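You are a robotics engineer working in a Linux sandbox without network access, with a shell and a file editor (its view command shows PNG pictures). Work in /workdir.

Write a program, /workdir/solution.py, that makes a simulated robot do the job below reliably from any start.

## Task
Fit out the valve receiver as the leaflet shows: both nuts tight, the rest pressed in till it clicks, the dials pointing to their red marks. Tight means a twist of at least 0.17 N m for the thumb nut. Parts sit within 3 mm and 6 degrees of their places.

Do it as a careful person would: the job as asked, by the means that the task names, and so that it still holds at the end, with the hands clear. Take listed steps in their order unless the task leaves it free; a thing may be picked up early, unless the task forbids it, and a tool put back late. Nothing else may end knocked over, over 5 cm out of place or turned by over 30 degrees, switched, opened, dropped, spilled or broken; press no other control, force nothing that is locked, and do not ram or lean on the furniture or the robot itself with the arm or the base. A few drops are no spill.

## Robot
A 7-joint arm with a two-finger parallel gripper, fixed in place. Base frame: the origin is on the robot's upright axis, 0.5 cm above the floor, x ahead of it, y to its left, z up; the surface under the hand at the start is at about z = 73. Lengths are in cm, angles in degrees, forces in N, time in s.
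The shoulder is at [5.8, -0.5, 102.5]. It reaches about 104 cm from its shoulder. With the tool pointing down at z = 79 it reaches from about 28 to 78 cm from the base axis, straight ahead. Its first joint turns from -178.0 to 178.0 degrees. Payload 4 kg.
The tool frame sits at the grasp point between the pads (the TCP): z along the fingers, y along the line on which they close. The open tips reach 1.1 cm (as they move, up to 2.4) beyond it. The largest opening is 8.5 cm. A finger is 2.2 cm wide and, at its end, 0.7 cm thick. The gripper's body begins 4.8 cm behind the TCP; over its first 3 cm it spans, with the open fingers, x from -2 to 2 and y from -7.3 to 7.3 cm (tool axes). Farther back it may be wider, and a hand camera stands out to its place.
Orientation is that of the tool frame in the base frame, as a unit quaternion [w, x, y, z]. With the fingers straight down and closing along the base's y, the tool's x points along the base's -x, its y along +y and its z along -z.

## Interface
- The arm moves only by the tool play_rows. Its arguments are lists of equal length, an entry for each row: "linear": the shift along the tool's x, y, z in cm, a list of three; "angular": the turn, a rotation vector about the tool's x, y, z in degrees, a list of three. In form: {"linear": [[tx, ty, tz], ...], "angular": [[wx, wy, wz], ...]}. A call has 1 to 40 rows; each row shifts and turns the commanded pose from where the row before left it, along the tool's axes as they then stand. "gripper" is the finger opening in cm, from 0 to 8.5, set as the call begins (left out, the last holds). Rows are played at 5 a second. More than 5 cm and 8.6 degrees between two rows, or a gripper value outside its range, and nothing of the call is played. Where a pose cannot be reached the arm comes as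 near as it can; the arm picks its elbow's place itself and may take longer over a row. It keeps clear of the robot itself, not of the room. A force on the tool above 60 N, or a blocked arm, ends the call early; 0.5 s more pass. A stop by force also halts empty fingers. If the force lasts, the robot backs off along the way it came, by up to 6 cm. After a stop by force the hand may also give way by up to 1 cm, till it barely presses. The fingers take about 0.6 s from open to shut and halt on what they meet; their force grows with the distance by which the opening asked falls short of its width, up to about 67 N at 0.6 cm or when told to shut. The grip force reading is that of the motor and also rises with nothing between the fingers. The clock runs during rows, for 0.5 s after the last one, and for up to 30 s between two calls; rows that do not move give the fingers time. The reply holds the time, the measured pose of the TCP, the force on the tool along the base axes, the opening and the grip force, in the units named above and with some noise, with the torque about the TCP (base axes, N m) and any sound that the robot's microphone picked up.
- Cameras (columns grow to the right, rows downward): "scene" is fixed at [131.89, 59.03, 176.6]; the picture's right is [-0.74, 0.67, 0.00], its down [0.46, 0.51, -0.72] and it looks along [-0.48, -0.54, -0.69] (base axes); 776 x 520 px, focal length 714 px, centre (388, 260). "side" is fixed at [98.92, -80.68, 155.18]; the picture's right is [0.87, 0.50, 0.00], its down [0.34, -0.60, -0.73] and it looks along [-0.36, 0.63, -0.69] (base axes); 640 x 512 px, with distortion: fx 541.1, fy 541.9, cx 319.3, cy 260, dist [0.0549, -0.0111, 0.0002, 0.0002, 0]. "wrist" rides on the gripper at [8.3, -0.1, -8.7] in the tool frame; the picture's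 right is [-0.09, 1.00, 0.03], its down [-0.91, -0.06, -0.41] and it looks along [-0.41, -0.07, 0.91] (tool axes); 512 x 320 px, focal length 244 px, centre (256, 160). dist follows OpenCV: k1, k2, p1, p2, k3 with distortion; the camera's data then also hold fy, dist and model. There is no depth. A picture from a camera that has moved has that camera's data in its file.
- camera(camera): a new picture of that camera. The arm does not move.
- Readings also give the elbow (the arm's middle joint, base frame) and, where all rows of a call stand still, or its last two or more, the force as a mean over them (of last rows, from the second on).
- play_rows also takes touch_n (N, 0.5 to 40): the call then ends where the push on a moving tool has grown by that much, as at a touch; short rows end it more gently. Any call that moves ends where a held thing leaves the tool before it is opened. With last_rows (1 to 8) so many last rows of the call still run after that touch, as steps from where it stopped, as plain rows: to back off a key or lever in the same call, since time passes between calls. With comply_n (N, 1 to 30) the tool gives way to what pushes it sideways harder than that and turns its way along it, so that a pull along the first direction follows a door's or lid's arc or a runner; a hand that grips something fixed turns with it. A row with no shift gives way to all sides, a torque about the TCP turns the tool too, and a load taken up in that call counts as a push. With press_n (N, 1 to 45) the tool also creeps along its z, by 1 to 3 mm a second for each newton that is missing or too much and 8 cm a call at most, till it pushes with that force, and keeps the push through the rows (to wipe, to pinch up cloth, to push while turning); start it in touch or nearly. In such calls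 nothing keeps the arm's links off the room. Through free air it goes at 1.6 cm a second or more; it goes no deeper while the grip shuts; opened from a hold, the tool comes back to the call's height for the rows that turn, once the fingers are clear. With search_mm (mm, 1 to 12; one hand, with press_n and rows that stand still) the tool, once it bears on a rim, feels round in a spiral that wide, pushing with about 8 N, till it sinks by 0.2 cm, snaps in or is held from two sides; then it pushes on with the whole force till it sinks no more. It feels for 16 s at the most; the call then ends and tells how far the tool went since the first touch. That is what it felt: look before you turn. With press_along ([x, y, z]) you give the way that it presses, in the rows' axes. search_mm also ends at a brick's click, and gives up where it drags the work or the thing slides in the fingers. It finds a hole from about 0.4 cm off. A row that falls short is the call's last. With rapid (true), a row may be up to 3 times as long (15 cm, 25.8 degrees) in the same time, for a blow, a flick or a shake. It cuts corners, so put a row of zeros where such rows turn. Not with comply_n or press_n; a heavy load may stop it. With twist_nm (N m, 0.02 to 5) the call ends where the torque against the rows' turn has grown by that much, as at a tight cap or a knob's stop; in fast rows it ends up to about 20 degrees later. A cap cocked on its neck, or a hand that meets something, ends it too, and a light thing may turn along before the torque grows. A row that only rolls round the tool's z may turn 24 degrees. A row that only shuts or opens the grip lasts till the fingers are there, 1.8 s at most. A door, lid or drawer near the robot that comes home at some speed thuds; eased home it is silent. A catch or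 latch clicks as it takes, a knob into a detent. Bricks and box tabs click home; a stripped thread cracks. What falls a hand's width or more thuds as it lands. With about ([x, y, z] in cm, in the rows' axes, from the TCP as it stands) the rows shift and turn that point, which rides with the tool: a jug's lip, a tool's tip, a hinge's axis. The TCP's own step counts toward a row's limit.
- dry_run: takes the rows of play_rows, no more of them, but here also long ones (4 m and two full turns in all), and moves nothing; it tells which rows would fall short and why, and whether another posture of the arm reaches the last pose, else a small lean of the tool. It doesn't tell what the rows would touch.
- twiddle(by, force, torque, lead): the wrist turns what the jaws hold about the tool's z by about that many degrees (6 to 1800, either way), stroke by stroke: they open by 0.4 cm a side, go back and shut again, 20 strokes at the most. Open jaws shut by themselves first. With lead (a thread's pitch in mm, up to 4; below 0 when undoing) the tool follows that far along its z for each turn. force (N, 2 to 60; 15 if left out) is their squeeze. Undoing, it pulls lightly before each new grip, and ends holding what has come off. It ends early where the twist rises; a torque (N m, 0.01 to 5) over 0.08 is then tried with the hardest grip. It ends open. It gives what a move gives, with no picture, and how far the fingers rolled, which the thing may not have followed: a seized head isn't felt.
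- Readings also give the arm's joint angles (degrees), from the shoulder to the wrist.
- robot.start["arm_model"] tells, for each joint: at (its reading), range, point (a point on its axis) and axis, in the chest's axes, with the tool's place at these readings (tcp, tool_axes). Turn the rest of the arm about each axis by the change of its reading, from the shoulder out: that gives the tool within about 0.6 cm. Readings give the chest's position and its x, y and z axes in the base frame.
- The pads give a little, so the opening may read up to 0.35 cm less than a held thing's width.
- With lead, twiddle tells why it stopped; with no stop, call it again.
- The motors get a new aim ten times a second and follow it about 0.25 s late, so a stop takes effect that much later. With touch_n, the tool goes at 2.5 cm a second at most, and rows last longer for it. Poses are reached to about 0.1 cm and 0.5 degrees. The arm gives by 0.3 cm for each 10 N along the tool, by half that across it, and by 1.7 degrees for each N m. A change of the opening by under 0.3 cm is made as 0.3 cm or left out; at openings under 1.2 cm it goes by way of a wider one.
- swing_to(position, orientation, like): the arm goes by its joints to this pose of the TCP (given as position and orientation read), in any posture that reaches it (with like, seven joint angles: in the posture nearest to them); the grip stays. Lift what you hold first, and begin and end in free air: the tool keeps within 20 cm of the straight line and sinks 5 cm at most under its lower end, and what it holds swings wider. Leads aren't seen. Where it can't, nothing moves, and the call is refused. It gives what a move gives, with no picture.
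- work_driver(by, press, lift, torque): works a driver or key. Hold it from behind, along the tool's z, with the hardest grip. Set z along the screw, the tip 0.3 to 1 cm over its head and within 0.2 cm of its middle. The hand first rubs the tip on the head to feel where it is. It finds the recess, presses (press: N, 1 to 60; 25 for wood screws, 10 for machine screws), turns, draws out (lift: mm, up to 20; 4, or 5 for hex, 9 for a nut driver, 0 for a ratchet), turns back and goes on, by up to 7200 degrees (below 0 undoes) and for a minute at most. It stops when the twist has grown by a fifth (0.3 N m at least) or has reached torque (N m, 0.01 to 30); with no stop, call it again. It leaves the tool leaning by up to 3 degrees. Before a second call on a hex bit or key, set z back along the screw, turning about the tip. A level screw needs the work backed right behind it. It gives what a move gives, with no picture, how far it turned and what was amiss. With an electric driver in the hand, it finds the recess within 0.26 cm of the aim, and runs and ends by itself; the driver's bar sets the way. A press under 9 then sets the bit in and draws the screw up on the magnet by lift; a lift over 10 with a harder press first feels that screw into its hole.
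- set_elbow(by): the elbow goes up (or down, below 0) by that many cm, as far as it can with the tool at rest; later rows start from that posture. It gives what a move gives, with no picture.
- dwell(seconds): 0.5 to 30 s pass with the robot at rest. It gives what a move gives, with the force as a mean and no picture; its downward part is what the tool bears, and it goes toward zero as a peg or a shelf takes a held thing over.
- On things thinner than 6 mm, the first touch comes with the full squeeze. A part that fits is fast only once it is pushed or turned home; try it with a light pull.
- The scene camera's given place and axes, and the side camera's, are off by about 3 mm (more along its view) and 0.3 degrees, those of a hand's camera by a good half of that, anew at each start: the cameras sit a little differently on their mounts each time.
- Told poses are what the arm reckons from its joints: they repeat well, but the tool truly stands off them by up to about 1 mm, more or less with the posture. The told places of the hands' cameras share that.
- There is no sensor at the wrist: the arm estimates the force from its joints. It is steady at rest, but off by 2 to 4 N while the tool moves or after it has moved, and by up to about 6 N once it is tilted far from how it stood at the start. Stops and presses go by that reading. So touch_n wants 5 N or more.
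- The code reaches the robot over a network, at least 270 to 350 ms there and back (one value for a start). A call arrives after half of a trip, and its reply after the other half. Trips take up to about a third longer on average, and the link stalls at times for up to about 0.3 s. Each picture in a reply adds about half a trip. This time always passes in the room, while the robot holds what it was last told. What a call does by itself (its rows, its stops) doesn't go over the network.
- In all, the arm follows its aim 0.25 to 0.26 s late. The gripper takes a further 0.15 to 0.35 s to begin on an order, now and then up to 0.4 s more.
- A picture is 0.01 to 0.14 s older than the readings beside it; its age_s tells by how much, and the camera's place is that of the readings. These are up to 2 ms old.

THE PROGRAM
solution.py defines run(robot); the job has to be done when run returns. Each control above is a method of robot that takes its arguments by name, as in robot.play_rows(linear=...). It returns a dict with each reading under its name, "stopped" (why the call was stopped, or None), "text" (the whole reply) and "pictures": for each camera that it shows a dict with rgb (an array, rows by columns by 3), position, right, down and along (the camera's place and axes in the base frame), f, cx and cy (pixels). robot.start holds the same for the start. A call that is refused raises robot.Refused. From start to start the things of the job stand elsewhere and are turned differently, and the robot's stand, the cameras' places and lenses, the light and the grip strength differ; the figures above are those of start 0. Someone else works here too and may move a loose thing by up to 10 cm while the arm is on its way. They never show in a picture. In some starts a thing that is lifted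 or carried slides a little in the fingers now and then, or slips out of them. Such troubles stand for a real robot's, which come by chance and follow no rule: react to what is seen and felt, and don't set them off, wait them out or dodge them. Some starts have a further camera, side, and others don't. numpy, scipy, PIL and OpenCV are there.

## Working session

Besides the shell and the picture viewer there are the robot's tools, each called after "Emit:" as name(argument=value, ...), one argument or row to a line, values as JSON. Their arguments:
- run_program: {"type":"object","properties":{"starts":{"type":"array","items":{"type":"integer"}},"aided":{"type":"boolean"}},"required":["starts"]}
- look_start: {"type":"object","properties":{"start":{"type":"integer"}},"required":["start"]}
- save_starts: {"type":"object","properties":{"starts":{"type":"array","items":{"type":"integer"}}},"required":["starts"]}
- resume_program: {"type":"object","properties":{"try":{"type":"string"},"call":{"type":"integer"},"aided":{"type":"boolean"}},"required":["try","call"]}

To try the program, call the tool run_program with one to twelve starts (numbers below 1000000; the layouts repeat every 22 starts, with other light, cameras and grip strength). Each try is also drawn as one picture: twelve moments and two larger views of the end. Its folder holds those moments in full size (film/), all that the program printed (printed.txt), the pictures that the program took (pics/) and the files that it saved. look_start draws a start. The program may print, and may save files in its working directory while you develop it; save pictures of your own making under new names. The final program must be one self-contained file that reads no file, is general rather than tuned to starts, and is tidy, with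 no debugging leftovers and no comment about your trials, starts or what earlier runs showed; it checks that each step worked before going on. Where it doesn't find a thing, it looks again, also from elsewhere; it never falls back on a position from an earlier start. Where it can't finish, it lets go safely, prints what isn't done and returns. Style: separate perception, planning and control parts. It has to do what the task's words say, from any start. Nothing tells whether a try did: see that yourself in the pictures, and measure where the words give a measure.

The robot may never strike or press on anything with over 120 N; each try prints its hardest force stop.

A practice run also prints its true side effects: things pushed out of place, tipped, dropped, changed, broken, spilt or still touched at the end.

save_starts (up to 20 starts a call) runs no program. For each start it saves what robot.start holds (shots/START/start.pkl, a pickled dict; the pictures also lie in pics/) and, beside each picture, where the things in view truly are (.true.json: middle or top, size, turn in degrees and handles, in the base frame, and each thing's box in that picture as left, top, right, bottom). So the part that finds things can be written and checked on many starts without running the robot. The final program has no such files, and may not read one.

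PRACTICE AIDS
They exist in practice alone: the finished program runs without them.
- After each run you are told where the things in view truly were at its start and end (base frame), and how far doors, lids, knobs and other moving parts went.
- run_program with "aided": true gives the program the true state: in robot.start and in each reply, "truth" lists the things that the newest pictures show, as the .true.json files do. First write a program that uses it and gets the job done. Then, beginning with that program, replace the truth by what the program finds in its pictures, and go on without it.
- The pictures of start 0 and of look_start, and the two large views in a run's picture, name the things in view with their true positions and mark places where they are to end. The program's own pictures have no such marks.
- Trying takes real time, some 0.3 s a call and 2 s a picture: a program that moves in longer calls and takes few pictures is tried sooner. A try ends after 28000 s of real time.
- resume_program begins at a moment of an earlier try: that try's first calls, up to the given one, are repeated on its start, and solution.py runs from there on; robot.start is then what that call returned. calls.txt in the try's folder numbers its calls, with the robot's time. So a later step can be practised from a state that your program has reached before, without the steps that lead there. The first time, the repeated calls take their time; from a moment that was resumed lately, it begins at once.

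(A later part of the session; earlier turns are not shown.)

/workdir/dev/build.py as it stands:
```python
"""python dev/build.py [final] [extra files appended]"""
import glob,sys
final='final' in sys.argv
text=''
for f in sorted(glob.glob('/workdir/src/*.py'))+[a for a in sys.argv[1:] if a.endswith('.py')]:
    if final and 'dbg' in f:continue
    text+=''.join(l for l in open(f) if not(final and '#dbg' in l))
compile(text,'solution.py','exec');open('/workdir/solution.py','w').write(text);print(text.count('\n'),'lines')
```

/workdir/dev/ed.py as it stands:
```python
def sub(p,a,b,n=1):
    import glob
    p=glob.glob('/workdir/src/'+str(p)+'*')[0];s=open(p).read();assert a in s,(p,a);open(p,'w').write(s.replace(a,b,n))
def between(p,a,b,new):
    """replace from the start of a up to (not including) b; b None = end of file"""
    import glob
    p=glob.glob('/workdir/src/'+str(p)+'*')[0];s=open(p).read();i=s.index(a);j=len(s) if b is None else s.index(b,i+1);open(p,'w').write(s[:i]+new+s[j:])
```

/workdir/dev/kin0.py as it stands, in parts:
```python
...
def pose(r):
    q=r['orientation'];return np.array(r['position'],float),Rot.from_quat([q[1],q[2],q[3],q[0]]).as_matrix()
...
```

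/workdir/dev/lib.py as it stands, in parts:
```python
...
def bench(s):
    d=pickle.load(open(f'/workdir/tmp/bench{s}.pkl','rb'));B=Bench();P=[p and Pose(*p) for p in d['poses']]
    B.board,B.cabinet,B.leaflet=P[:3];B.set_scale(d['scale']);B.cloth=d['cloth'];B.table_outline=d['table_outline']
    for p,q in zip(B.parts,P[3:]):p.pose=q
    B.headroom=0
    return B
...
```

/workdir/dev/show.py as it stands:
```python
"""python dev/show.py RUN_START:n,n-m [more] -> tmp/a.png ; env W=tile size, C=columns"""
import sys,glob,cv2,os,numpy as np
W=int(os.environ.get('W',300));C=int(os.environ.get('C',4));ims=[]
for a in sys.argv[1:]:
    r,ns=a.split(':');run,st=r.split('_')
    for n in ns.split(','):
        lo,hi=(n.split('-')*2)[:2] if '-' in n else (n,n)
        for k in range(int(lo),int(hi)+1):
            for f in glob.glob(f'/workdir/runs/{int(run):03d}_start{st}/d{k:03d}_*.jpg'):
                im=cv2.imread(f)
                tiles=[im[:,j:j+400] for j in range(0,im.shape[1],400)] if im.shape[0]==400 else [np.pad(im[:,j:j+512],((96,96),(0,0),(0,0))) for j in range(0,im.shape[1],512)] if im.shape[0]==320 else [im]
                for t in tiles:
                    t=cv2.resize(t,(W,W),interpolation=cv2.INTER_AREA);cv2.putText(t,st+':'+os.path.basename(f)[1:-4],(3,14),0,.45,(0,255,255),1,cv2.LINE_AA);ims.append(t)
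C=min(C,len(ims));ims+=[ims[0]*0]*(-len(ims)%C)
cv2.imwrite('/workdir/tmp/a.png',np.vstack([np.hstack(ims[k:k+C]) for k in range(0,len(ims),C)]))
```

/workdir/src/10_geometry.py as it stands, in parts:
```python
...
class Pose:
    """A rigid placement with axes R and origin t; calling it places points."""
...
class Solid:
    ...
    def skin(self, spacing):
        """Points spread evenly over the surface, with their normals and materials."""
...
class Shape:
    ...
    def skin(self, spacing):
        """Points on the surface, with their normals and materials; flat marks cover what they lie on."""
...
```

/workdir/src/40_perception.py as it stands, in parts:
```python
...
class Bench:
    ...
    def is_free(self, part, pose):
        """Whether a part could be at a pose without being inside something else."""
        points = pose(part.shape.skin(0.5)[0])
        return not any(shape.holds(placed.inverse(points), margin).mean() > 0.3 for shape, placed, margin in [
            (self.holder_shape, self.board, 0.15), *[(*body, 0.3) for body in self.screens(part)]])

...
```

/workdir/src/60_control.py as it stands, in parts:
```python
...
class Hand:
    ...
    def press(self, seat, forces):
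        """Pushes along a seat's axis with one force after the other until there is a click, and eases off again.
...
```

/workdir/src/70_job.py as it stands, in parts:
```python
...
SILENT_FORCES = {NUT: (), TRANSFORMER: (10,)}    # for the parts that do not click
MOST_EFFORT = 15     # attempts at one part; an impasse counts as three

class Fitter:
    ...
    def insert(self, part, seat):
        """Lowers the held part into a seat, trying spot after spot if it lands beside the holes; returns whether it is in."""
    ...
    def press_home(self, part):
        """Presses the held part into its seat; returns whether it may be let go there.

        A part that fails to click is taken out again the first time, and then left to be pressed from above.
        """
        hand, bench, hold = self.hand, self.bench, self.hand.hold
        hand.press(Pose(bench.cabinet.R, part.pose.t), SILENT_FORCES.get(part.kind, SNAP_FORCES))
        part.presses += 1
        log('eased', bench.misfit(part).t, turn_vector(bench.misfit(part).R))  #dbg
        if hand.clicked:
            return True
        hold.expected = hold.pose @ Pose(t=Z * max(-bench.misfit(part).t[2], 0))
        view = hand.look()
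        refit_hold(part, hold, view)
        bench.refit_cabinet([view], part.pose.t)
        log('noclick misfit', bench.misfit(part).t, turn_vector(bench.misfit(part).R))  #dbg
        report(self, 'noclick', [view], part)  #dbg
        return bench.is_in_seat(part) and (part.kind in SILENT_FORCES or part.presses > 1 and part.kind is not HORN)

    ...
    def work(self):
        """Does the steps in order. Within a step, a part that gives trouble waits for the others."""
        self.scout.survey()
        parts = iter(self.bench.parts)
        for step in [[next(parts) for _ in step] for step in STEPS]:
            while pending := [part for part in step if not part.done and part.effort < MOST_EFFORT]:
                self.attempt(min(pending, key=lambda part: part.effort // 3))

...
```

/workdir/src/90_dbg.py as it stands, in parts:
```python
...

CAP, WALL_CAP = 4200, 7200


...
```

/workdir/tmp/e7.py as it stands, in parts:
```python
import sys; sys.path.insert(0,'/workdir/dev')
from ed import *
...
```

```bash
cd /workdir && cat > tmp/e8.py <<'EOF'
import sys; sys.path.insert(0,'/workdir/dev')
from ed import *
sub(40,"""        points = pose(part.shape.skin(0.5)[0])
        return not any(""","""        points = pose(part.shape.skin(0.5)[0])
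        points = points[points[:, 2] > points[:, 2].min() + 0.4]
        return not any(""")
sub(70,"MOST_EFFORT = 15 ","MOST_EFFORT = 21 ")
sub(70,"        parts = iter(self.bench.parts)\n","        for n, part in enumerate(self.bench.parts): part.done = bool(ONLY) and n not in ONLY  #dbg\n        parts = iter(self.bench.parts)\n")
sub(70,"        hand.press(Pose(bench.cabinet.R, part.pose.t), SILENT","        if bench.parts.index(part) in FORCE_PUSH: return True  #dbg\n        hand.press(Pose(bench.cabinet.R, part.pose.t), SILENT")
sub(90,"CAP, WALL_CAP = 4200, 7200\n","CAP, WALL_CAP, ONLY, FORCE_PUSH = 4200, 7200, (), ()\n")
EOF
python tmp/e8.py; echo "CAP, WALL_CAP, ONLY, FORCE_PUSH = 800, 1300, (3,4,10,13), (4,10)" > tmp/x.py; python dev/build.py tmp/x.py
```

```text
2716 lines
```

Emit:
run_program(
  starts=[0,6,16,17,29],
  aided=true,
)

```text
start 0: the program ran to its end; ended at 805 s after 344 calls; force stops 0; side effects: none; picture: runs/011_start0/film.png
truly, at the start (base frame, cm): receiver cabinet middle [72.7, -12.7, 77.3], turned -1.0 degrees; iron transformer middle [42.3, 13.1, 75.6], turned 83.0 degrees; red valve middle [45.2, -52.6, 74.9], turned -170.0 degrees; gold valve middle [73.3, -47.4, 74.6], turned -169.0 degrees; silver valve middle [45.3, -31.8, 75.4], turned 172.0 degrees; green tuning coil middle [56.8, -45.0, 77.6], turned 90.0 degrees; orange tuning coil middle [58.9, -31.3, 74.5], turned 77.0 degrees; plug-in condenser middle [60.0, -48.1, 74.5], turned -62.0 degrees; plug-in condenser middle [46.7, -44.7, 74.5], turned 156.0 degrees; tuning dial middle [63.9, -0.8, 74.9], turned -63.0 degrees; tuning dial middle [64.2, 21.4, 74.9], turned -78.0 degrees; pilot light middle [45.9, -37.2, 74.5], turned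 14.0 degrees; thumb nut middle [54.3, -2.2, 74.7], turned 46.0 degrees; thumb nut middle [58.4, 12.4, 74.7], turned 175.0 degrees; loudspeaker horn middle [53.9, 5.8, 77.0], turned 79.0 degrees; purple t-shirt middle [46.3, 34.7, 76.4], its own corners (two of the hem, then the upper outer ends) [[53.8, 35.0, 73.2], [47.1, 34.6, 73.1], [42.5, 44.1, 73.1], [52.7, 26.6, 73.1]], the middle of its top edge [36.5, 36.8, 73.3], 21% lying open
truly, at the end (base frame, cm): receiver cabinet middle [72.7, -12.7, 77.3], turned -1.0 degrees; iron transformer middle [42.3, 13.1, 75.6], turned 83.0 degrees; red valve middle [45.2, -52.6, 74.9], turned -170.0 degrees; gold valve middle [69.0, -67.2, 74.6], turned -168.0 degrees; silver valve middle [45.4, -31.8, 75.4], turned 173.0 degrees; green tuning coil middle [56.8, -35.7, 77.6], turned -90.0 degrees; orange tuning coil middle [59.0, -31.3, 74.5], turned 77.0 degrees; plug-in condenser middle [70.1, -12.1, 81.2], turned -1.0 degrees; plug-in condenser middle [75.6, -12.2, 81.0], turned -1.0 degrees; tuning dial middle [63.9, -0.8, 74.9], turned -63.0 degrees; tuning dial middle [64.2, 21.4, 74.9], turned -78.0 degrees; pilot light middle [45.9, -37.2, 74.5], turned 14.0 degrees; thumb nut middle [54.3, -2.2, 74.7], turned 46.0 degrees; thumb nut middle [58.4, 12.4, 74.7], turned 175.0 degrees; loudspeaker horn middle [53.9, 5.8, 77.0], turned 79.0 degrees
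CAPPED 12

start 6: the program ran to its end; ended at 801 s after 345 calls; force stops 0; side effects: none; picture: runs/011_start6/film.png
truly, at the start (base frame, cm): receiver cabinet middle [45.2, 47.0, 78.2], turned 136.0 degrees; iron transformer middle [20.8, 61.7, 76.8], turned 150.0 degrees; red valve middle [58.1, 31.4, 78.9], turned 36.0 degrees; gold valve middle [60.2, 10.3, 75.6], turned -139.0 degrees; silver valve middle [52.4, 27.0, 78.9], turned -129.0 degrees; green tuning coil middle [65.1, 24.2, 78.4], turned 138.0 degrees; orange tuning coil middle [69.9, 18.9, 74.8], turned -132.0 degrees; plug-in condenser middle [52.9, 22.2, 75.5], turned -10.0 degrees; plug-in condenser middle [73.9, 32.2, 75.3], turned 116.0 degrees; tuning dial middle [34.8, 61.6, 75.8], turned 150.0 degrees; tuning dial middle [16.0, 76.9, 75.1], turned -150.0 degrees; pilot light middle [62.2, 35.4, 76.6], turned 130.0 degrees; thumb nut middle [29.8, 44.6, 75.6], turned 116.0 degrees; thumb nut middle [27.9, 60.5, 75.6], turned -149.0 degrees; loudspeaker horn middle [23.8, 52.9, 80.1], turned -132.0 degrees
truly, at the end (base frame, cm): receiver cabinet middle [45.3, 47.0, 78.2], turned 136.0 degrees; iron transformer middle [20.8, 61.8, 76.8], turned 150.0 degrees; red valve middle [58.1, 31.4, 78.9], turned 36.0 degrees; gold valve middle [75.8, 39.0, 75.6], turned 54.0 degrees; silver valve middle [52.4, 27.0, 78.9], turned -129.0 degrees; green tuning coil middle [65.1, 24.2, 78.4], turned 138.0 degrees; orange tuning coil middle [69.9, 18.9, 74.8], turned -132.0 degrees; plug-in condenser middle [43.1, 48.4, 81.9], turned 136.0 degrees; plug-in condenser middle [46.8, 44.8, 81.9], turned 136.0 degrees; tuning dial middle [34.9, 61.6, 75.8], turned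 150.0 degrees; tuning dial middle [16.0, 76.9, 75.1], turned -150.0 degrees; pilot light middle [62.2, 35.4, 76.6], turned 130.0 degrees; thumb nut middle [29.9, 44.7, 75.6], turned 116.0 degrees; thumb nut middle [27.9, 60.5, 75.6], turned -149.0 degrees; loudspeaker horn middle [23.9, 52.9, 80.1], turned -132.0 degrees; teal project board middle [43.6, 44.0, 76.4], turned 138.0 degrees
CAPPED 12

start 16: the program ran to its end; ended at 801 s after 343 calls; force stops 0; side effects: wireless gold valve is still touched; picture: runs/011_start16/film.png
truly, at the start (base frame, cm): receiver cabinet middle [72.1, -13.6, 76.9], turned 163.0 degrees; iron transformer middle [58.3, 15.3, 75.5], turned -99.0 degrees; red valve middle [54.6, -32.7, 75.1], turned 16.0 degrees; gold valve middle [50.2, -37.2, 77.7], turned -99.0 degrees; silver valve middle [51.9, -49.5, 74.5], turned 86.0 degrees; green tuning coil middle [56.3, -42.7, 77.2], turned 86.0 degrees; orange tuning coil middle [61.9, -45.0, 76.6], turned -132.0 degrees; plug-in condenser middle [44.7, -38.9, 73.7], turned -95.0 degrees; plug-in condenser middle [68.0, -31.7, 74.2], turned -73.0 degrees; tuning dial middle [68.0, 2.2, 74.6], turned 57.0 degrees; tuning dial middle [67.8, 23.8, 73.9], turned 117.0 degrees; pilot light middle [61.3, -37.8, 74.3], turned 150.0 degrees; thumb nut middle [58.4, 2.5, 74.4], turned 130.0 degrees; thumb nut middle [61.1, 8.0, 74.4], turned 1.0 degrees; loudspeaker horn middle [53.3, 7.4, 78.9], turned 176.0 degrees; receiver leaflet middle [35.9, -11.7, 86.1], turned 86.0 degrees
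truly, at the end (base frame, cm): receiver cabinet middle [72.3, -13.7, 76.9], turned 164.0 degrees; iron transformer middle [58.3, 15.3, 75.5], turned -99.0 degrees; red valve middle [54.6, -32.7, 75.1], turned 16.0 degrees; gold valve middle [71.2, -18.1, 83.8], turned -22.0 degrees; silver valve middle [51.9, -49.5, 74.5], turned 86.0 degrees; green tuning coil middle [56.3, -42.7, 77.2], turned 86.0 degrees; orange tuning coil middle [61.9, -45.1, 76.6], turned -132.0 degrees; plug-in condenser middle [74.8, -14.9, 80.4], turned 164.0 degrees; plug-in condenser middle [69.8, -13.5, 80.6], turned 164.0 degrees; tuning dial middle [68.0, 2.1, 74.6], turned 57.0 degrees; tuning dial middle [67.8, 23.8, 73.9], turned 117.0 degrees; pilot light middle [61.2, -37.8, 74.3], turned 149.0 degrees; thumb nut middle [58.4, 2.5, 74.4], turned 130.0 degrees; thumb nut middle [61.1, 8.0, 74.4], turned 1.0 degrees; loudspeaker horn middle [53.3, 7.4, 78.9], turned 176.0 degrees; teal project board middle [58.4, -13.6, 75.2], turned 86.0 degrees
CAPPED 12

start 17: the program ran to its end; ended at 801 s after 345 calls; force stops 0; side effects: wireless gold valve is still touched; picture: runs/011_start17/film.png
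truly, at the start (base frame, cm): receiver cabinet middle [65.2, -23.4, 78.6], turned -173.0 degrees; iron transformer middle [48.0, 13.0, 77.1], turned 65.0 degrees; red valve middle [43.8, -56.9, 75.9], turned -175.0 degrees; gold valve middle [45.6, -43.8, 79.3], turned -95.0 degrees; silver valve middle [39.8, -44.9, 76.3], turned 87.0 degrees; green tuning coil middle [51.6, -49.3, 78.7], turned 85.0 degrees; orange tuning coil middle [39.2, -55.4, 75.1], turned -111.0 degrees; plug-in condenser middle [62.3, -51.3, 75.8], turned 178.0 degrees; plug-in condenser middle [56.5, -41.9, 75.8], turned 97.0 degrees; tuning dial middle [68.2, -8.3, 75.8], turned 56.0 degrees; tuning dial middle [62.3, 15.3, 75.4], turned -142.0 degrees; pilot light middle [58.2, -57.0, 75.1], turned -55.0 degrees; thumb nut middle [60.3, -9.5, 76.0], turned -95.0 degrees; thumb nut middle [58.6, 1.3, 76.0], turned -29.0 degrees; loudspeaker horn middle [49.5, 0.7, 80.5], turned 175.0 degrees; receiver leaflet middle [31.8, -18.2, 87.7], turned 85.0 degrees
truly, at the end (base frame, cm): receiver cabinet middle [65.7, -23.6, 78.5], turned -172.0 degrees; iron transformer middle [48.0, 12.9, 77.1], turned 65.0 degrees; red valve middle [43.8, -56.9, 75.9], turned -175.0 degrees; gold valve middle [66.6, -28.0, 85.6], turned 63.0 degrees; silver valve middle [39.8, -44.9, 76.3], turned 86.0 degrees; green tuning coil middle [51.7, -49.4, 78.7], turned 85.0 degrees; orange tuning coil middle [39.2, -55.4, 75.1], turned -111.0 degrees; plug-in condenser middle [63.4, -24.5, 82.3], turned 7.0 degrees; plug-in condenser middle [68.5, -23.8, 82.0], turned 7.0 degrees; tuning dial middle [68.3, -8.4, 75.8], turned 57.0 degrees; tuning dial middle [62.3, 15.3, 75.4], turned -142.0 degrees;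 pilot light middle [58.2, -57.0, 75.1], turned -55.0 degrees; thumb nut middle [60.4, -9.6, 76.0], turned -95.0 degrees; thumb nut middle [58.7, 1.2, 76.0], turned -29.0 degrees; loudspeaker horn middle [49.6, 0.7, 80.5], turned 175.0 degrees; teal project board middle [54.4, -20.4, 76.7], turned 85.0 degrees
CAPPED 12

start 29: the program ran to its end; ended at 802 s after 372 calls; force stops 0; side effects: wireless gold valve is still touched; picture: runs/011_start29/film.png
truly, at the start (base frame, cm): receiver cabinet middle [49.6, 18.9, 78.3], turned 39.0 degrees; iron transformer middle [65.9, -10.1, 76.8], turned 90.0 degrees; red valve middle [63.9, 37.1, 76.3], turned -52.0 degrees; gold valve middle [59.5, 40.2, 76.3], turned -6.0 degrees; silver valve middle [85.3, 51.7, 75.6], turned 166.0 degrees; green tuning coil middle [62.2, 51.4, 78.5], turned -89.0 degrees; orange tuning coil middle [49.5, 46.0, 75.2], turned 51.0 degrees; plug-in condenser middle [66.8, 58.0, 74.6], turned 14.0 degrees; plug-in condenser middle [63.8, 45.4, 75.4], turned -153.0 degrees; tuning dial middle [54.8, 1.4, 75.8], turned 138.0 degrees; tuning dial middle [53.6, -6.8, 75.8], turned 66.0 degrees; pilot light middle [48.7, 54.0, 74.7], turned -149.0 degrees; thumb nut middle [71.1, 14.5, 75.6], turned 137.0 degrees; thumb nut middle [76.8, -5.0, 74.8], turned -109.0 degrees; loudspeaker horn middle [63.5, -3.2, 77.9], turned -89.0 degrees
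truly, at the end (base frame, cm): receiver cabinet middle [49.6, 18.9, 78.3], turned 39.0 degrees; iron transformer middle [66.0, -10.1, 76.8], turned 90.0 degrees; red valve middle [64.0, 37.1, 76.4], turned -52.0 degrees; gold valve middle [46.1, 22.8, 85.2], turned 104.0 degrees; silver valve middle [85.3, 51.7, 75.6], turned 166.0 degrees; green tuning coil middle [55.7, 45.9, 78.5], turned -89.0 degrees; orange tuning coil middle [49.4, 46.0, 75.2], turned 51.0 degrees; plug-in condenser middle [46.9, 17.7, 81.9], turned -140.0 degrees; plug-in condenser middle [51.1, 21.1, 82.1], turned -141.0 degrees; tuning dial middle [54.8, 1.5, 75.8], turned 138.0 degrees; tuning dial middle [53.6, -6.7, 75.8], turned 66.0 degrees; pilot light middle [48.7, 54.0, 74.7], turned -149.0 degrees; thumb nut middle [71.2, 14.5, 75.6], turned 137.0 degrees; thumb nut middle [76.8, -5.0, 74.8], turned -109.0 degrees; loudspeaker horn middle [63.5, -3.2, 77.9], turned -89.0 degrees; teal project board middle [62.6, 21.0, 76.4], turned -89.0 degrees
CAPPED 12
```

```bash
cd /workdir; cat dev/brief.py; for s in 0 6 16 17 29; do echo "--- $s"; python dev/brief.py 11_$s | cut -c1-330; done
```

```text
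import sys,re
# usage: brief.py RUN_START [regex] ; one line per attempt
run,s=sys.argv[1].split('_'); flt=sys.argv[2] if len(sys.argv)>2 else ''
out=[];pokes=[];nuts=[]
def flush():
    global pokes,nuts
    if pokes:
        h=lambda l:re.search(r' h (\S+)',l)[1]
        out[-1]+=f' P{len(pokes)}'+(f'(h{h(pokes[0])} {pokes[-1][5:pokes[-1].index("]")+1]})' if len(pokes)>1 else '')+';'
    if nuts:
        out[-1]+=f' NUT {len(nuts)}x sum {sum(a for a,b in nuts)} last {nuts[-3:]};'
    pokes=[];nuts=[]
for l in open(f'/workdir/runs/{int(run):03d}_start{s}/log.txt'):
    l=re.sub(r' +',' ',l.rstrip()).replace('[ ','[').replace(' ]',']')
    if l.startswith('poke'): pokes.append(l);continue
    if l.startswith('NUT'): nuts.append((int(l.split()[2]),float(l.split()[4])));continue
    if not l.startswith(' .') and '_stuck' not in l: flush()
    if l.startswith('=='):
        m=re.match(r'== (.*) attempt (\d+) call (\d+) t (\d+)',l); out.append(f'{m[1]}#{m[2]} c{m[3]} t{m[4]}:')
    elif not out:
        if l.startswith('!'):print(l)
        continue
    elif l.startswith(' .'):
        for k in ('REFUSED','WANTED'):
            if k in l and not out[-1].endswith(k+';'): out[-1]+=' '+k+';'
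        m=re.search(r"'heard': '([^']*)'",l)
        if m and m[1]!='snap': out[-1]+=' HEARD '+m[1]+';'
    elif l.startswith('plan'): w=l.split();out[-1]+=f' {w[1]} {w[2]}/{float(w[4]):.0f};'
    elif l.startswith('seating'): w=l.split();out[-1]+=f' S{w[1]}/{float(w[3]):.0f};'
    elif l.startswith('stroke'): w=l.split();out[-1]+=f' stroke {w[1]} {w[2]}/{float(w[4]):.0f};'
    elif l.startswith('laying'): out[-1]+=' L'+l[7:l.index('[')].strip()+';'
    elif l.startswith('hold'):
        if 'SLID' in l: out[-1]+=' SLID;'
    elif l.startswith('cabinet ['):
        v=[float(x) for x in re.findall(r'-?\d+\.\d*',l)]
        if max(map(abs,v[:3]))>0.3 or max(map(abs,v[3:6]))>1.2 or v[6]<.3: out[-1]+=f' CAB({v[0]:.1f} {v[1]:.1f} {v[2]:.1f} {v[5]:.1f} s{v[6]});'
    elif l.startswith(('searched','noclick')): out[-1]+=' '+l[:2]+l[l.index('['):l.index(']')+1]+';'
    elif l.startswith('pressed'): force=l.split()[1]
    elif l.startswith('CLICK'): out[-1]+=f' CLICK{force};';force=''
    elif l.startswith(('TROUBLE','!')): out[-1]+=' '+l[:70]+';'
    elif re.match(r'd\d+_(inspect|search)',l): out[-1]+=' '+l[:4]+'s'*('search' in l)+(' q'+l.split()[2] if ' q ' in l else ' lost')+';'
    elif re.match(r'd\d+_done',l): out[-1]+=' '+l[:4];force=''
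flush()
for o in out:
    if re.search(flt,o): print(o)
--- 0
condenser#1 c91 t153: d003 q0.90; TROUBLE there is no way to take it;
condenser#1 c96 t167: d004 q0.87; relay 4.9/0; SLID; S3.0/25; TROUBLE it slipped out of the fingers;
condenser#2 c121 t242: d009s q0.52; d010 q0.84; relay 6.3/31; SLID; L0.4; HEARD thud;
condenser#3 c143 t286: d013s q0.87; d014 q1.06; relay 5.6/14; L0.1; REFUSED;
condenser#4 c170 t358: d017 q0.90; d018 q0.92; relay 2.5/0; L0.0; P1; TROUBLE there is no way to take it;
condenser#4 c204 t451: d023 q0.84; direct 2.5/55; TROUBLE it has moved;
condenser#5 c218 t487: d025 q0.41; d026 q0.84; direct 2.9/55; S1.8/36; REFUSED; P2(h0.03 [-0.12 0. 0.]); d032
condenser#6 c264 t590: d033 q1.07; !in seat [0.08 0.01 0.27]; CLICK12; !pushed [-0.02 0.07 0.02] lean 10.0;
condenser#7 c277 t624: d034 q0.96; relay 5.3/0; L0.0;
condenser#8 c300 t688: CAB(-0.3 0.5 -0.1 0.6 s0.35); d037 q0.78; direct 3.0/55; S2.0/34; CAB(0.1 -0.5 0.1 -0.6 s0.45); P2(h0.09 [-0.18 0. 0.]); CLICK; d043
gold valve#1 c331 t769: d044 q0.83; relay 3.7/45;
--- 6
condenser#1 c46 t64: d002 q0.78; relay 5.0/7; L0.3;
condenser#2 c68 t130: d005 q0.76; direct 2.9/45; S2.4/43; WANTED; P1; CLICK30; d010
condenser#1 c101 t209: CAB(0.2 0.0 0.0 0.6 s0.27); d011 q0.59; relay 5.1/0; L0.3;
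condenser#2 c124 t269: d014 q0.78; direct 3.4/45; S2.9/44; REFUSED; WANTED; P1; d019
condenser#3 c158 t339: CAB(0.0 0.0 0.0 -0.1 s0.29); d020 q0.57; !in seat [-0.01 0.04 0.31]; CLICK30; !pushed [-0.02 0.03 0.09] lean 1.0;
gold valve#1 c175 t383: d021 q0.55; direct 1.7/40; S1.1/45; P24(h-0.05 [0.03 -0.08 -0.1]); S1.1/45; REFUSED; WANTED; P24(h0.00 [0.08 -0.08 0.08]); L0.3;
gold valve#2 c332 t775:
--- 16
condenser#1 c46 t61: d002 q0.96; relay 5.0/8; L0.0;
condenser#2 c68 t140: d005 q1.03; relay 5.0/3; L0.0;
condenser#3 c91 t200: d008 q0.87; direct 3.7/55; S2.5/34; P1; CLICK12; d013
condenser#1 c124 t278: d014 q0.76; direct 3.2/35; S2.9/56; REFUSED; P2(h0.02 [-0.15 0. 0.]); d020
gold valve#1 c157 t357: d021 q0.70; direct 0.6/12; S0.5/9; P24(h0.05 [-0.12 0.1 0.]); S0.6/11; P24(h0.13 [-0.08 -0.1 -0.1]); L0.0; P1;
gold valve#2 c304 t716: d032 q0.82; direct 0.6/0; S0.6/2; P9(h0.12 [0.05 0. -0.1]); L0.0;
--- 17
condenser#1 c46 t60: CAB(-0.1 -0.1 0.1 0.2 s0.25); d002 q0.72; relay 5.8/14; L1.0;
condenser#2 c69 t135: d005 q0.71; direct 3.0/55; S2.1/37; CAB(0.2 0.3 0.1 -0.2 s0.31); P4(h-0.02 [0.2 0. 0.]); CLICK40; d011
condenser#1 c111 t229: d012 q0.59; direct 2.4/53; S2.1/35; CAB(-0.0 -0.0 -0.0 0.0 s0.28); P14(h0.01 [0.3 0. 0.]); S3.8/35; CAB(-0.0 0.0 0.0 -0.1 s0.28); P14(h0.00 [0.3 0. 0.]); CAB(0.1 -0.1 -0.0 0.1 s0.29); d021
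condenser#2 c207 t457: d022 q0.81; !in seat [-0.1 0.03 0.16]; CLICK40; !pushed [0.07 -0.02 0.02] lean 3.0;
gold valve#1 c225 t503: d023 q0.72; direct 0.5/12; S0.5/9; P12(h-0.17 [0.08 -0.08 0.]); d029
gold valve#2 c278 t628: d030 q0.61; direct 0.5/20; S0.5/24; REFUSED; P17(h0.06 [-0.12 -0.1 0.]); L1.1;
--- 29
condenser#1 c46 t58: d002 q0.76; TROUBLE there is no way to take it;
condenser#1 c53 t90: d003 q0.75; relay 5.1/15; L0.2;
condenser#2 c77 t147: d006 q0.75; direct 2.6/60; S1.6/33; REFUSED; P11(h0.06 [-0.2 0.08 0.]); d012
condenser#3 c132 t262: d013 q1.03; !in seat [-0. 0. 0.33]; CLICK40; !pushed [-0.05 -0.02 0.1] lean 2.0;
condenser#4 c149 t304: d014 q0.72; d015 q0.89; relay 2.6/24; L0.2; P1; TROUBLE there is no way to take it;
condenser#7 c185 t395: d020 q0.76; relay 5.4/45; SLID; S3.4/44; P3(h-0.01 [-0.1 0. 0.]); CLICK40; d026
gold valve#1 c223 t474: d027 q0.53; relay 3.3/5; L0.0;
gold valve#2 c251 t547: d030 q0.89; direct 1.3/51; S0.6/32; REFUSED; P3(h0.21 [-0.15 0. 0.]); d036
gold valve#3 c296 t634: d037 q0.89; direct 0.5/19; S0.4/22; P24(h-0.02 [-0.08 -0.08 -0.08]); L0.9;
```

```bash
cd /workdir; for s in 6 16 17 29; do echo "--- $s"; sed -n '/== gold valve attempt 1/,$p' runs/011_start$s/log.txt | grep -E "^d0|^hold|^==|^plan" | cut -c1-150 | head -22; done
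```

```text
--- 6
== gold valve attempt 1 call 175 t 383 cpu 40 wall 409
d021_inspect_goldvalve q 0.55 true-est [ 0.08 -0.07 -0.06] tilt 85/85 yaw -139.0/52
plan direct 1.7 lean 40.0 [0.   0.   1.44] 5.2 gold valve back 0.0
d022_hover_goldvalve q 0.86 true-est [ 0.07 -0.08 -0.06] tilt 85/85 yaw -139.0/52
hold q 0.72 [-0.01 -0.01  0.01] [ 0.1   0.96 -0.1 ] other 0.73 [-0.04 -0.01  0.1 ] [ 0.06  0.92 -0.05] 
d023_lifted_goldvalve q 0.61 true-est [ 0.   -0.08 -0.09] tilt 85/86 yaw -139.0/52
hold q 0.65 [0.   0.01 0.  ] [-0.31 -0.4   0.32] other 0.65 [-0.03  0.01  0.1 ] [-0.3  -0.37  0.3 ] 
d024_seat_goldvalve q 0.65 true-est [ 0.09  0.06 -0.12] tilt 1/1 yaw -135.0/136
hold q 0.68 [-0.    0.01  0.  ] [-0.18 -0.38  0.18] other 0.67 [-0.04  0.01  0.1 ] [-0.19 -0.44  0.19] 
d025_seat_goldvalve q 0.66 true-est [ 0.02  0.06 -0.05] tilt 1/0 yaw -135.0/136
d026_stuck_goldvalve q 0.52 true-est [ 0.06  0.06 -0.03] tilt 0/0 yaw -135.0/136
hold q 0.74 [-0.05 -0.02 -0.02] [ 0.31  0.05 -0.31] other 0.75 [-0.02 -0.01 -0.11] [ 0.33  0.03 -0.33] 
d027_seat_goldvalve q 0.73 true-est [ 0.03 -0.02 -0.1 ] tilt 1/1 yaw -45.0/-134
hold q 0.58 [-0.05 -0.01 -0.02] [-0.08  0.24  0.08] other 0.58 [-0.06 -0.01 -0.02] [0.06 0.1  0.2 ] 
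d028_seat_goldvalve q 0.57 true-est [-0.   -0.04 -0.12] tilt 0/1 yaw -45.0/-134
d029_stuck_goldvalve q 0.26 true-est [0.05 0.03 0.  ] tilt 0/0 yaw -45.0/-134
== gold valve attempt 2 call 332 t 775 cpu 57 wall 1180
--- 16
== gold valve attempt 1 call 157 t 357 cpu 27 wall 353
d021_inspect_goldvalve q 0.70 true-est [-0.11  0.    0.02] tilt 0/0 yaw -99.0/86
plan direct 0.6 lean 12.0 [0.   0.   1.04] 5.2 gold valve back 0.0
d022_hover_goldvalve q 0.75 true-est [-0.02 -0.01  0.02] tilt 0/0 yaw -99.0/86
hold q 0.73 [0.06 0.02 0.02] [-0.3  -0.6   0.07] other 0.73 [ 0.09  0.02 -0.06] [-0.4  -0.68  0.06] 
d023_lifted_goldvalve q 0.55 true-est [-0.01  0.04  0.05] tilt 0/1 yaw -99.0/86
hold q 0.73 [0.06 0.02 0.01] [-0.66 -0.83  0.15] other 0.73 [0.04 0.02 0.07] [-0.66 -0.82  0.15] 
d024_seat_goldvalve q 0.54 true-est [-0.02 -0.07  0.  ] tilt 4/3 yaw -111.0/73
hold q 0.71 [0.06 0.02 0.01] [-0.57 -0.97  0.12] other 0.71 [0.03 0.02 0.07] [-0.53 -0.92  0.12] 
d025_seat_goldvalve q 0.52 true-est [ 0.   -0.07 -0.  ] tilt 4/3 yaw -111.0/73
d026_stuck_goldvalve q 0.41 true-est [-0.04 -0.03 -0.05] tilt 5/3 yaw -111.0/73
hold q 0.73 [0.05 0.01 0.01] [-0.14  1.27  0.03] other 0.76 [0.02 0.03 0.06] [-0.85  1.14  0.17] 
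d027_seat_goldvalve q 0.58 true-est [-0.1  -0.09  0.05] tilt 5/4 yaw 159.0/-16
hold q 0.72 [0.05 0.01 0.01] [-0.06  1.24  0.01] other 0.71 [0.03 0.   0.06] [-0.06  1.28  0.01] 
d028_seat_goldvalve q 0.55 true-est [-0.1  -0.07  0.06] tilt 3/2 yaw 160.0/-16
d029_stuck_goldvalve q 0.53 true-est [-0.1  -0.03 -0.03] tilt 3/2 yaw 159.0/-17
hold q 0.74 [0.05 0.01 0.01] [-0.28  0.31  0.06] other 0.73 [0.03 0.01 0.06] [-0.24  0.36  0.05] 
d030_seat_goldvalve q 0.52 true-est [-0.08  0.01  0.03] tilt 0/1 yaw -8.0/176
hold q 0.62 [0.06 0.01 0.01] [-0.33  0.51  0.07] other 0.61 [0.04 0.01 0.06] [-0.29  0.51  0.06] 
d031_seat_goldvalve q 0.39 true-est [-0.07  0.03  0.07] tilt 1/0 yaw -8.0/176
== gold valve attempt 2 call 304 t 716 cpu 35 wall 1133
d032_inspect_goldvalve q 0.82 true-est [-0.07 -0.    0.04] tilt 0/0 yaw -8.0/86
--- 17
== gold valve attempt 1 call 225 t 503 cpu 46 wall 657
d023_inspect_goldvalve q 0.72 true-est [ 0.03  0.13 -0.06] tilt 0/0 yaw -95.0/85
plan direct 0.5 lean 12.0 [0.   0.   1.04] 5.2 gold valve back 0.0
d024_hover_goldvalve q 0.92 true-est [ 0.04  0.08 -0.06] tilt 0/0 yaw -95.0/175
hold q 0.76 [0.03 0.01 0.01] [-0.13 -0.51  0.03] other 0.76 [ 0.07  0.   -0.06] [-0.12 -0.52  0.01] 
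d025_lifted_goldvalve q 0.69 true-est [ 0.1   0.05 -0.09] tilt 0/0 yaw -95.0/175
hold q 0.61 [ 0.06 -0.    0.01] [ 0.09 -1.29 -0.02] other 0.61 [-0.02  0.    0.08] [ 0.17 -0.06 -0.04] 
d026_seat_goldvalve q 0.51 true-est [ 0.03 -0.02 -0.09] tilt 3/2 yaw -172.0/97
hold q 0.67 [0.05 0.01 0.01] [ 0.08 -1.16 -0.02] other 0.67 [ 0.09  0.   -0.07] [ 0.18 -1.15 -0.03] 
d027_seat_goldvalve q 0.54 true-est [ 0.02 -0.05 -0.12] tilt 4/3 yaw -172.0/97
d028_stuck_goldvalve q 0.51 true-est [ 0.01  0.04 -0.12] tilt 4/3 yaw -173.0/97
d029_done_goldvalve q 0.47 true-est [-0.    0.02 -0.01] tilt 4/2 yaw -172.0/97
== gold valve attempt 2 call 278 t 628 cpu 51 wall 857
d030_inspect_goldvalve q 0.61 true-est [ 0.02  0.01 -0.16] tilt 4/4 yaw -172.0/-149
plan direct 0.5 lean 20.0 [0.   0.   1.04] 5.2 gold valve back 0.0
d031_hover_goldvalve q 0.84 true-est [ 0.02  0.01 -0.16] tilt 4/4 yaw -172.0/121
hold q 0.61 [0.01 0.01 0.01] [-0.37 -0.35  0.17] other 0.61 [-0.03  0.01  0.09] [-0.31 -0.36  0.13] 
d032_lifted_goldvalve q 0.55 true-est [ 0.05 -0.08 -0.1 ] tilt 4/4 yaw -172.0/121
hold q 0.71 [0.01 0.03 0.01] [ 0.03 -0.97 -0.01] other 0.73 [ 0.04  0.02 -0.07] [ 0.   -0.92 -0.  ] 
d033_seat_goldvalve q 0.69 true-est [-0.15 -0.02 -0.14] tilt 3/3 yaw 63.0/8
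hold q 0.65 [0.01 0.03 0.01] [ 0.12 -0.85 -0.06] other 0.67 [-0.03  0.02  0.09] [ 0.06 -0.93 -0.03] 
d034_seat_goldvalve q 0.65 true-est [-0.14  0.02 -0.16] tilt 3/3 yaw 63.0/7
--- 29
== gold valve attempt 1 call 223 t 474 cpu 43 wall 543
d027_inspect_goldvalve q 0.53 true-est [0.07 0.02 0.07] tilt 85/85 yaw -6.0/174
plan relay 3.3 lean 5.0 [-0.75 -0.    1.98] 4.4 gold valve back 0.0
d028_hover_goldvalve q 0.61 true-est [-0.04 -0.08  0.06] tilt 85/85 yaw -6.0/173
hold q 0.53 [ 0.03  0.   -0.01] [-0.    0.8   0.53] other 0.54 [ 0.03  0.   -0.03] [-0.07  0.78  0.52] 
d029_lifted_goldvalve q 0.42 true-est [ 0.   -0.12 -0.  ] tilt 85/86 yaw -7.0/173
== gold valve attempt 2 call 251 t 547 cpu 51 wall 621
d030_inspect_goldvalve q 0.89 true-est [ 0.05 -0.03 -0.14] tilt 85/86 yaw 118.0/-62
plan direct 1.3 lean 51.0 [0.   0.   1.43] 5.3 gold valve back 0.0
d031_hover_goldvalve q 0.70 true-est [ 0.14  0.1  -0.14] tilt 85/85 yaw 118.0/-63
hold q 0.80 [-0.08  0.01 -0.01] [-0.07 -0.89  0.05] other 0.81 [-0.05  0.01 -0.1 ] [-0.09 -0.84  0.07] 
d032_lifted_goldvalve q 0.57 true-est [ 0.18  0.04 -0.17] tilt 85/84 yaw 118.0/-63
hold q 0.68 [-0.06  0.01 -0.01] [ 0.21 -1.   -0.15] other 0.68 [-0.1   0.01  0.1 ] [ 0.21 -1.05 -0.15] 
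d033_seat_goldvalve q 0.49 true-est [-0.13  0.   -0.15] tilt 3/2 yaw 40.0/-141
hold q 0.66 [-0.07  0.01 -0.01] [-0.05 -1.15  0.04] other 0.66 [-0.04  0.01 -0.1 ] [-0.06 -1.07  0.05] 
d034_seat_goldvalve q 0.52 true-est [-0.14  0.01 -0.19] tilt 4/3 yaw 40.0/-141
d035_stuck_goldvalve q 0.31 true-est [-0.15  0.13 -0.22] tilt 4/2 yaw 40.0/-141
d036_done_goldvalve q 0.20 true-est [-0.22 -0.06  0.03] tilt 5/2 yaw 39.0/-141
== gold valve attempt 3 call 296 t 634 cpu 54 wall 733
d037_inspect_goldvalve q 0.89 true-est [ 0.09 -0.03  0.07] tilt 5/5 yaw 39.0/-118
plan direct 0.5 lean 19.0 [0.   0.   1.02] 5.4 gold valve back 0.0
d038_hover_goldvalve q 0.79 true-est [ 0.13 -0.08  0.07] tilt 5/5 yaw 39.0/-118
```

```bash
cd /workdir && W=400 C=4 python dev/show.py 11_6:25,26 11_16:25,26 11_17:27,28,29 11_29:34,35,36,41,42
```

```text
(no output)
```

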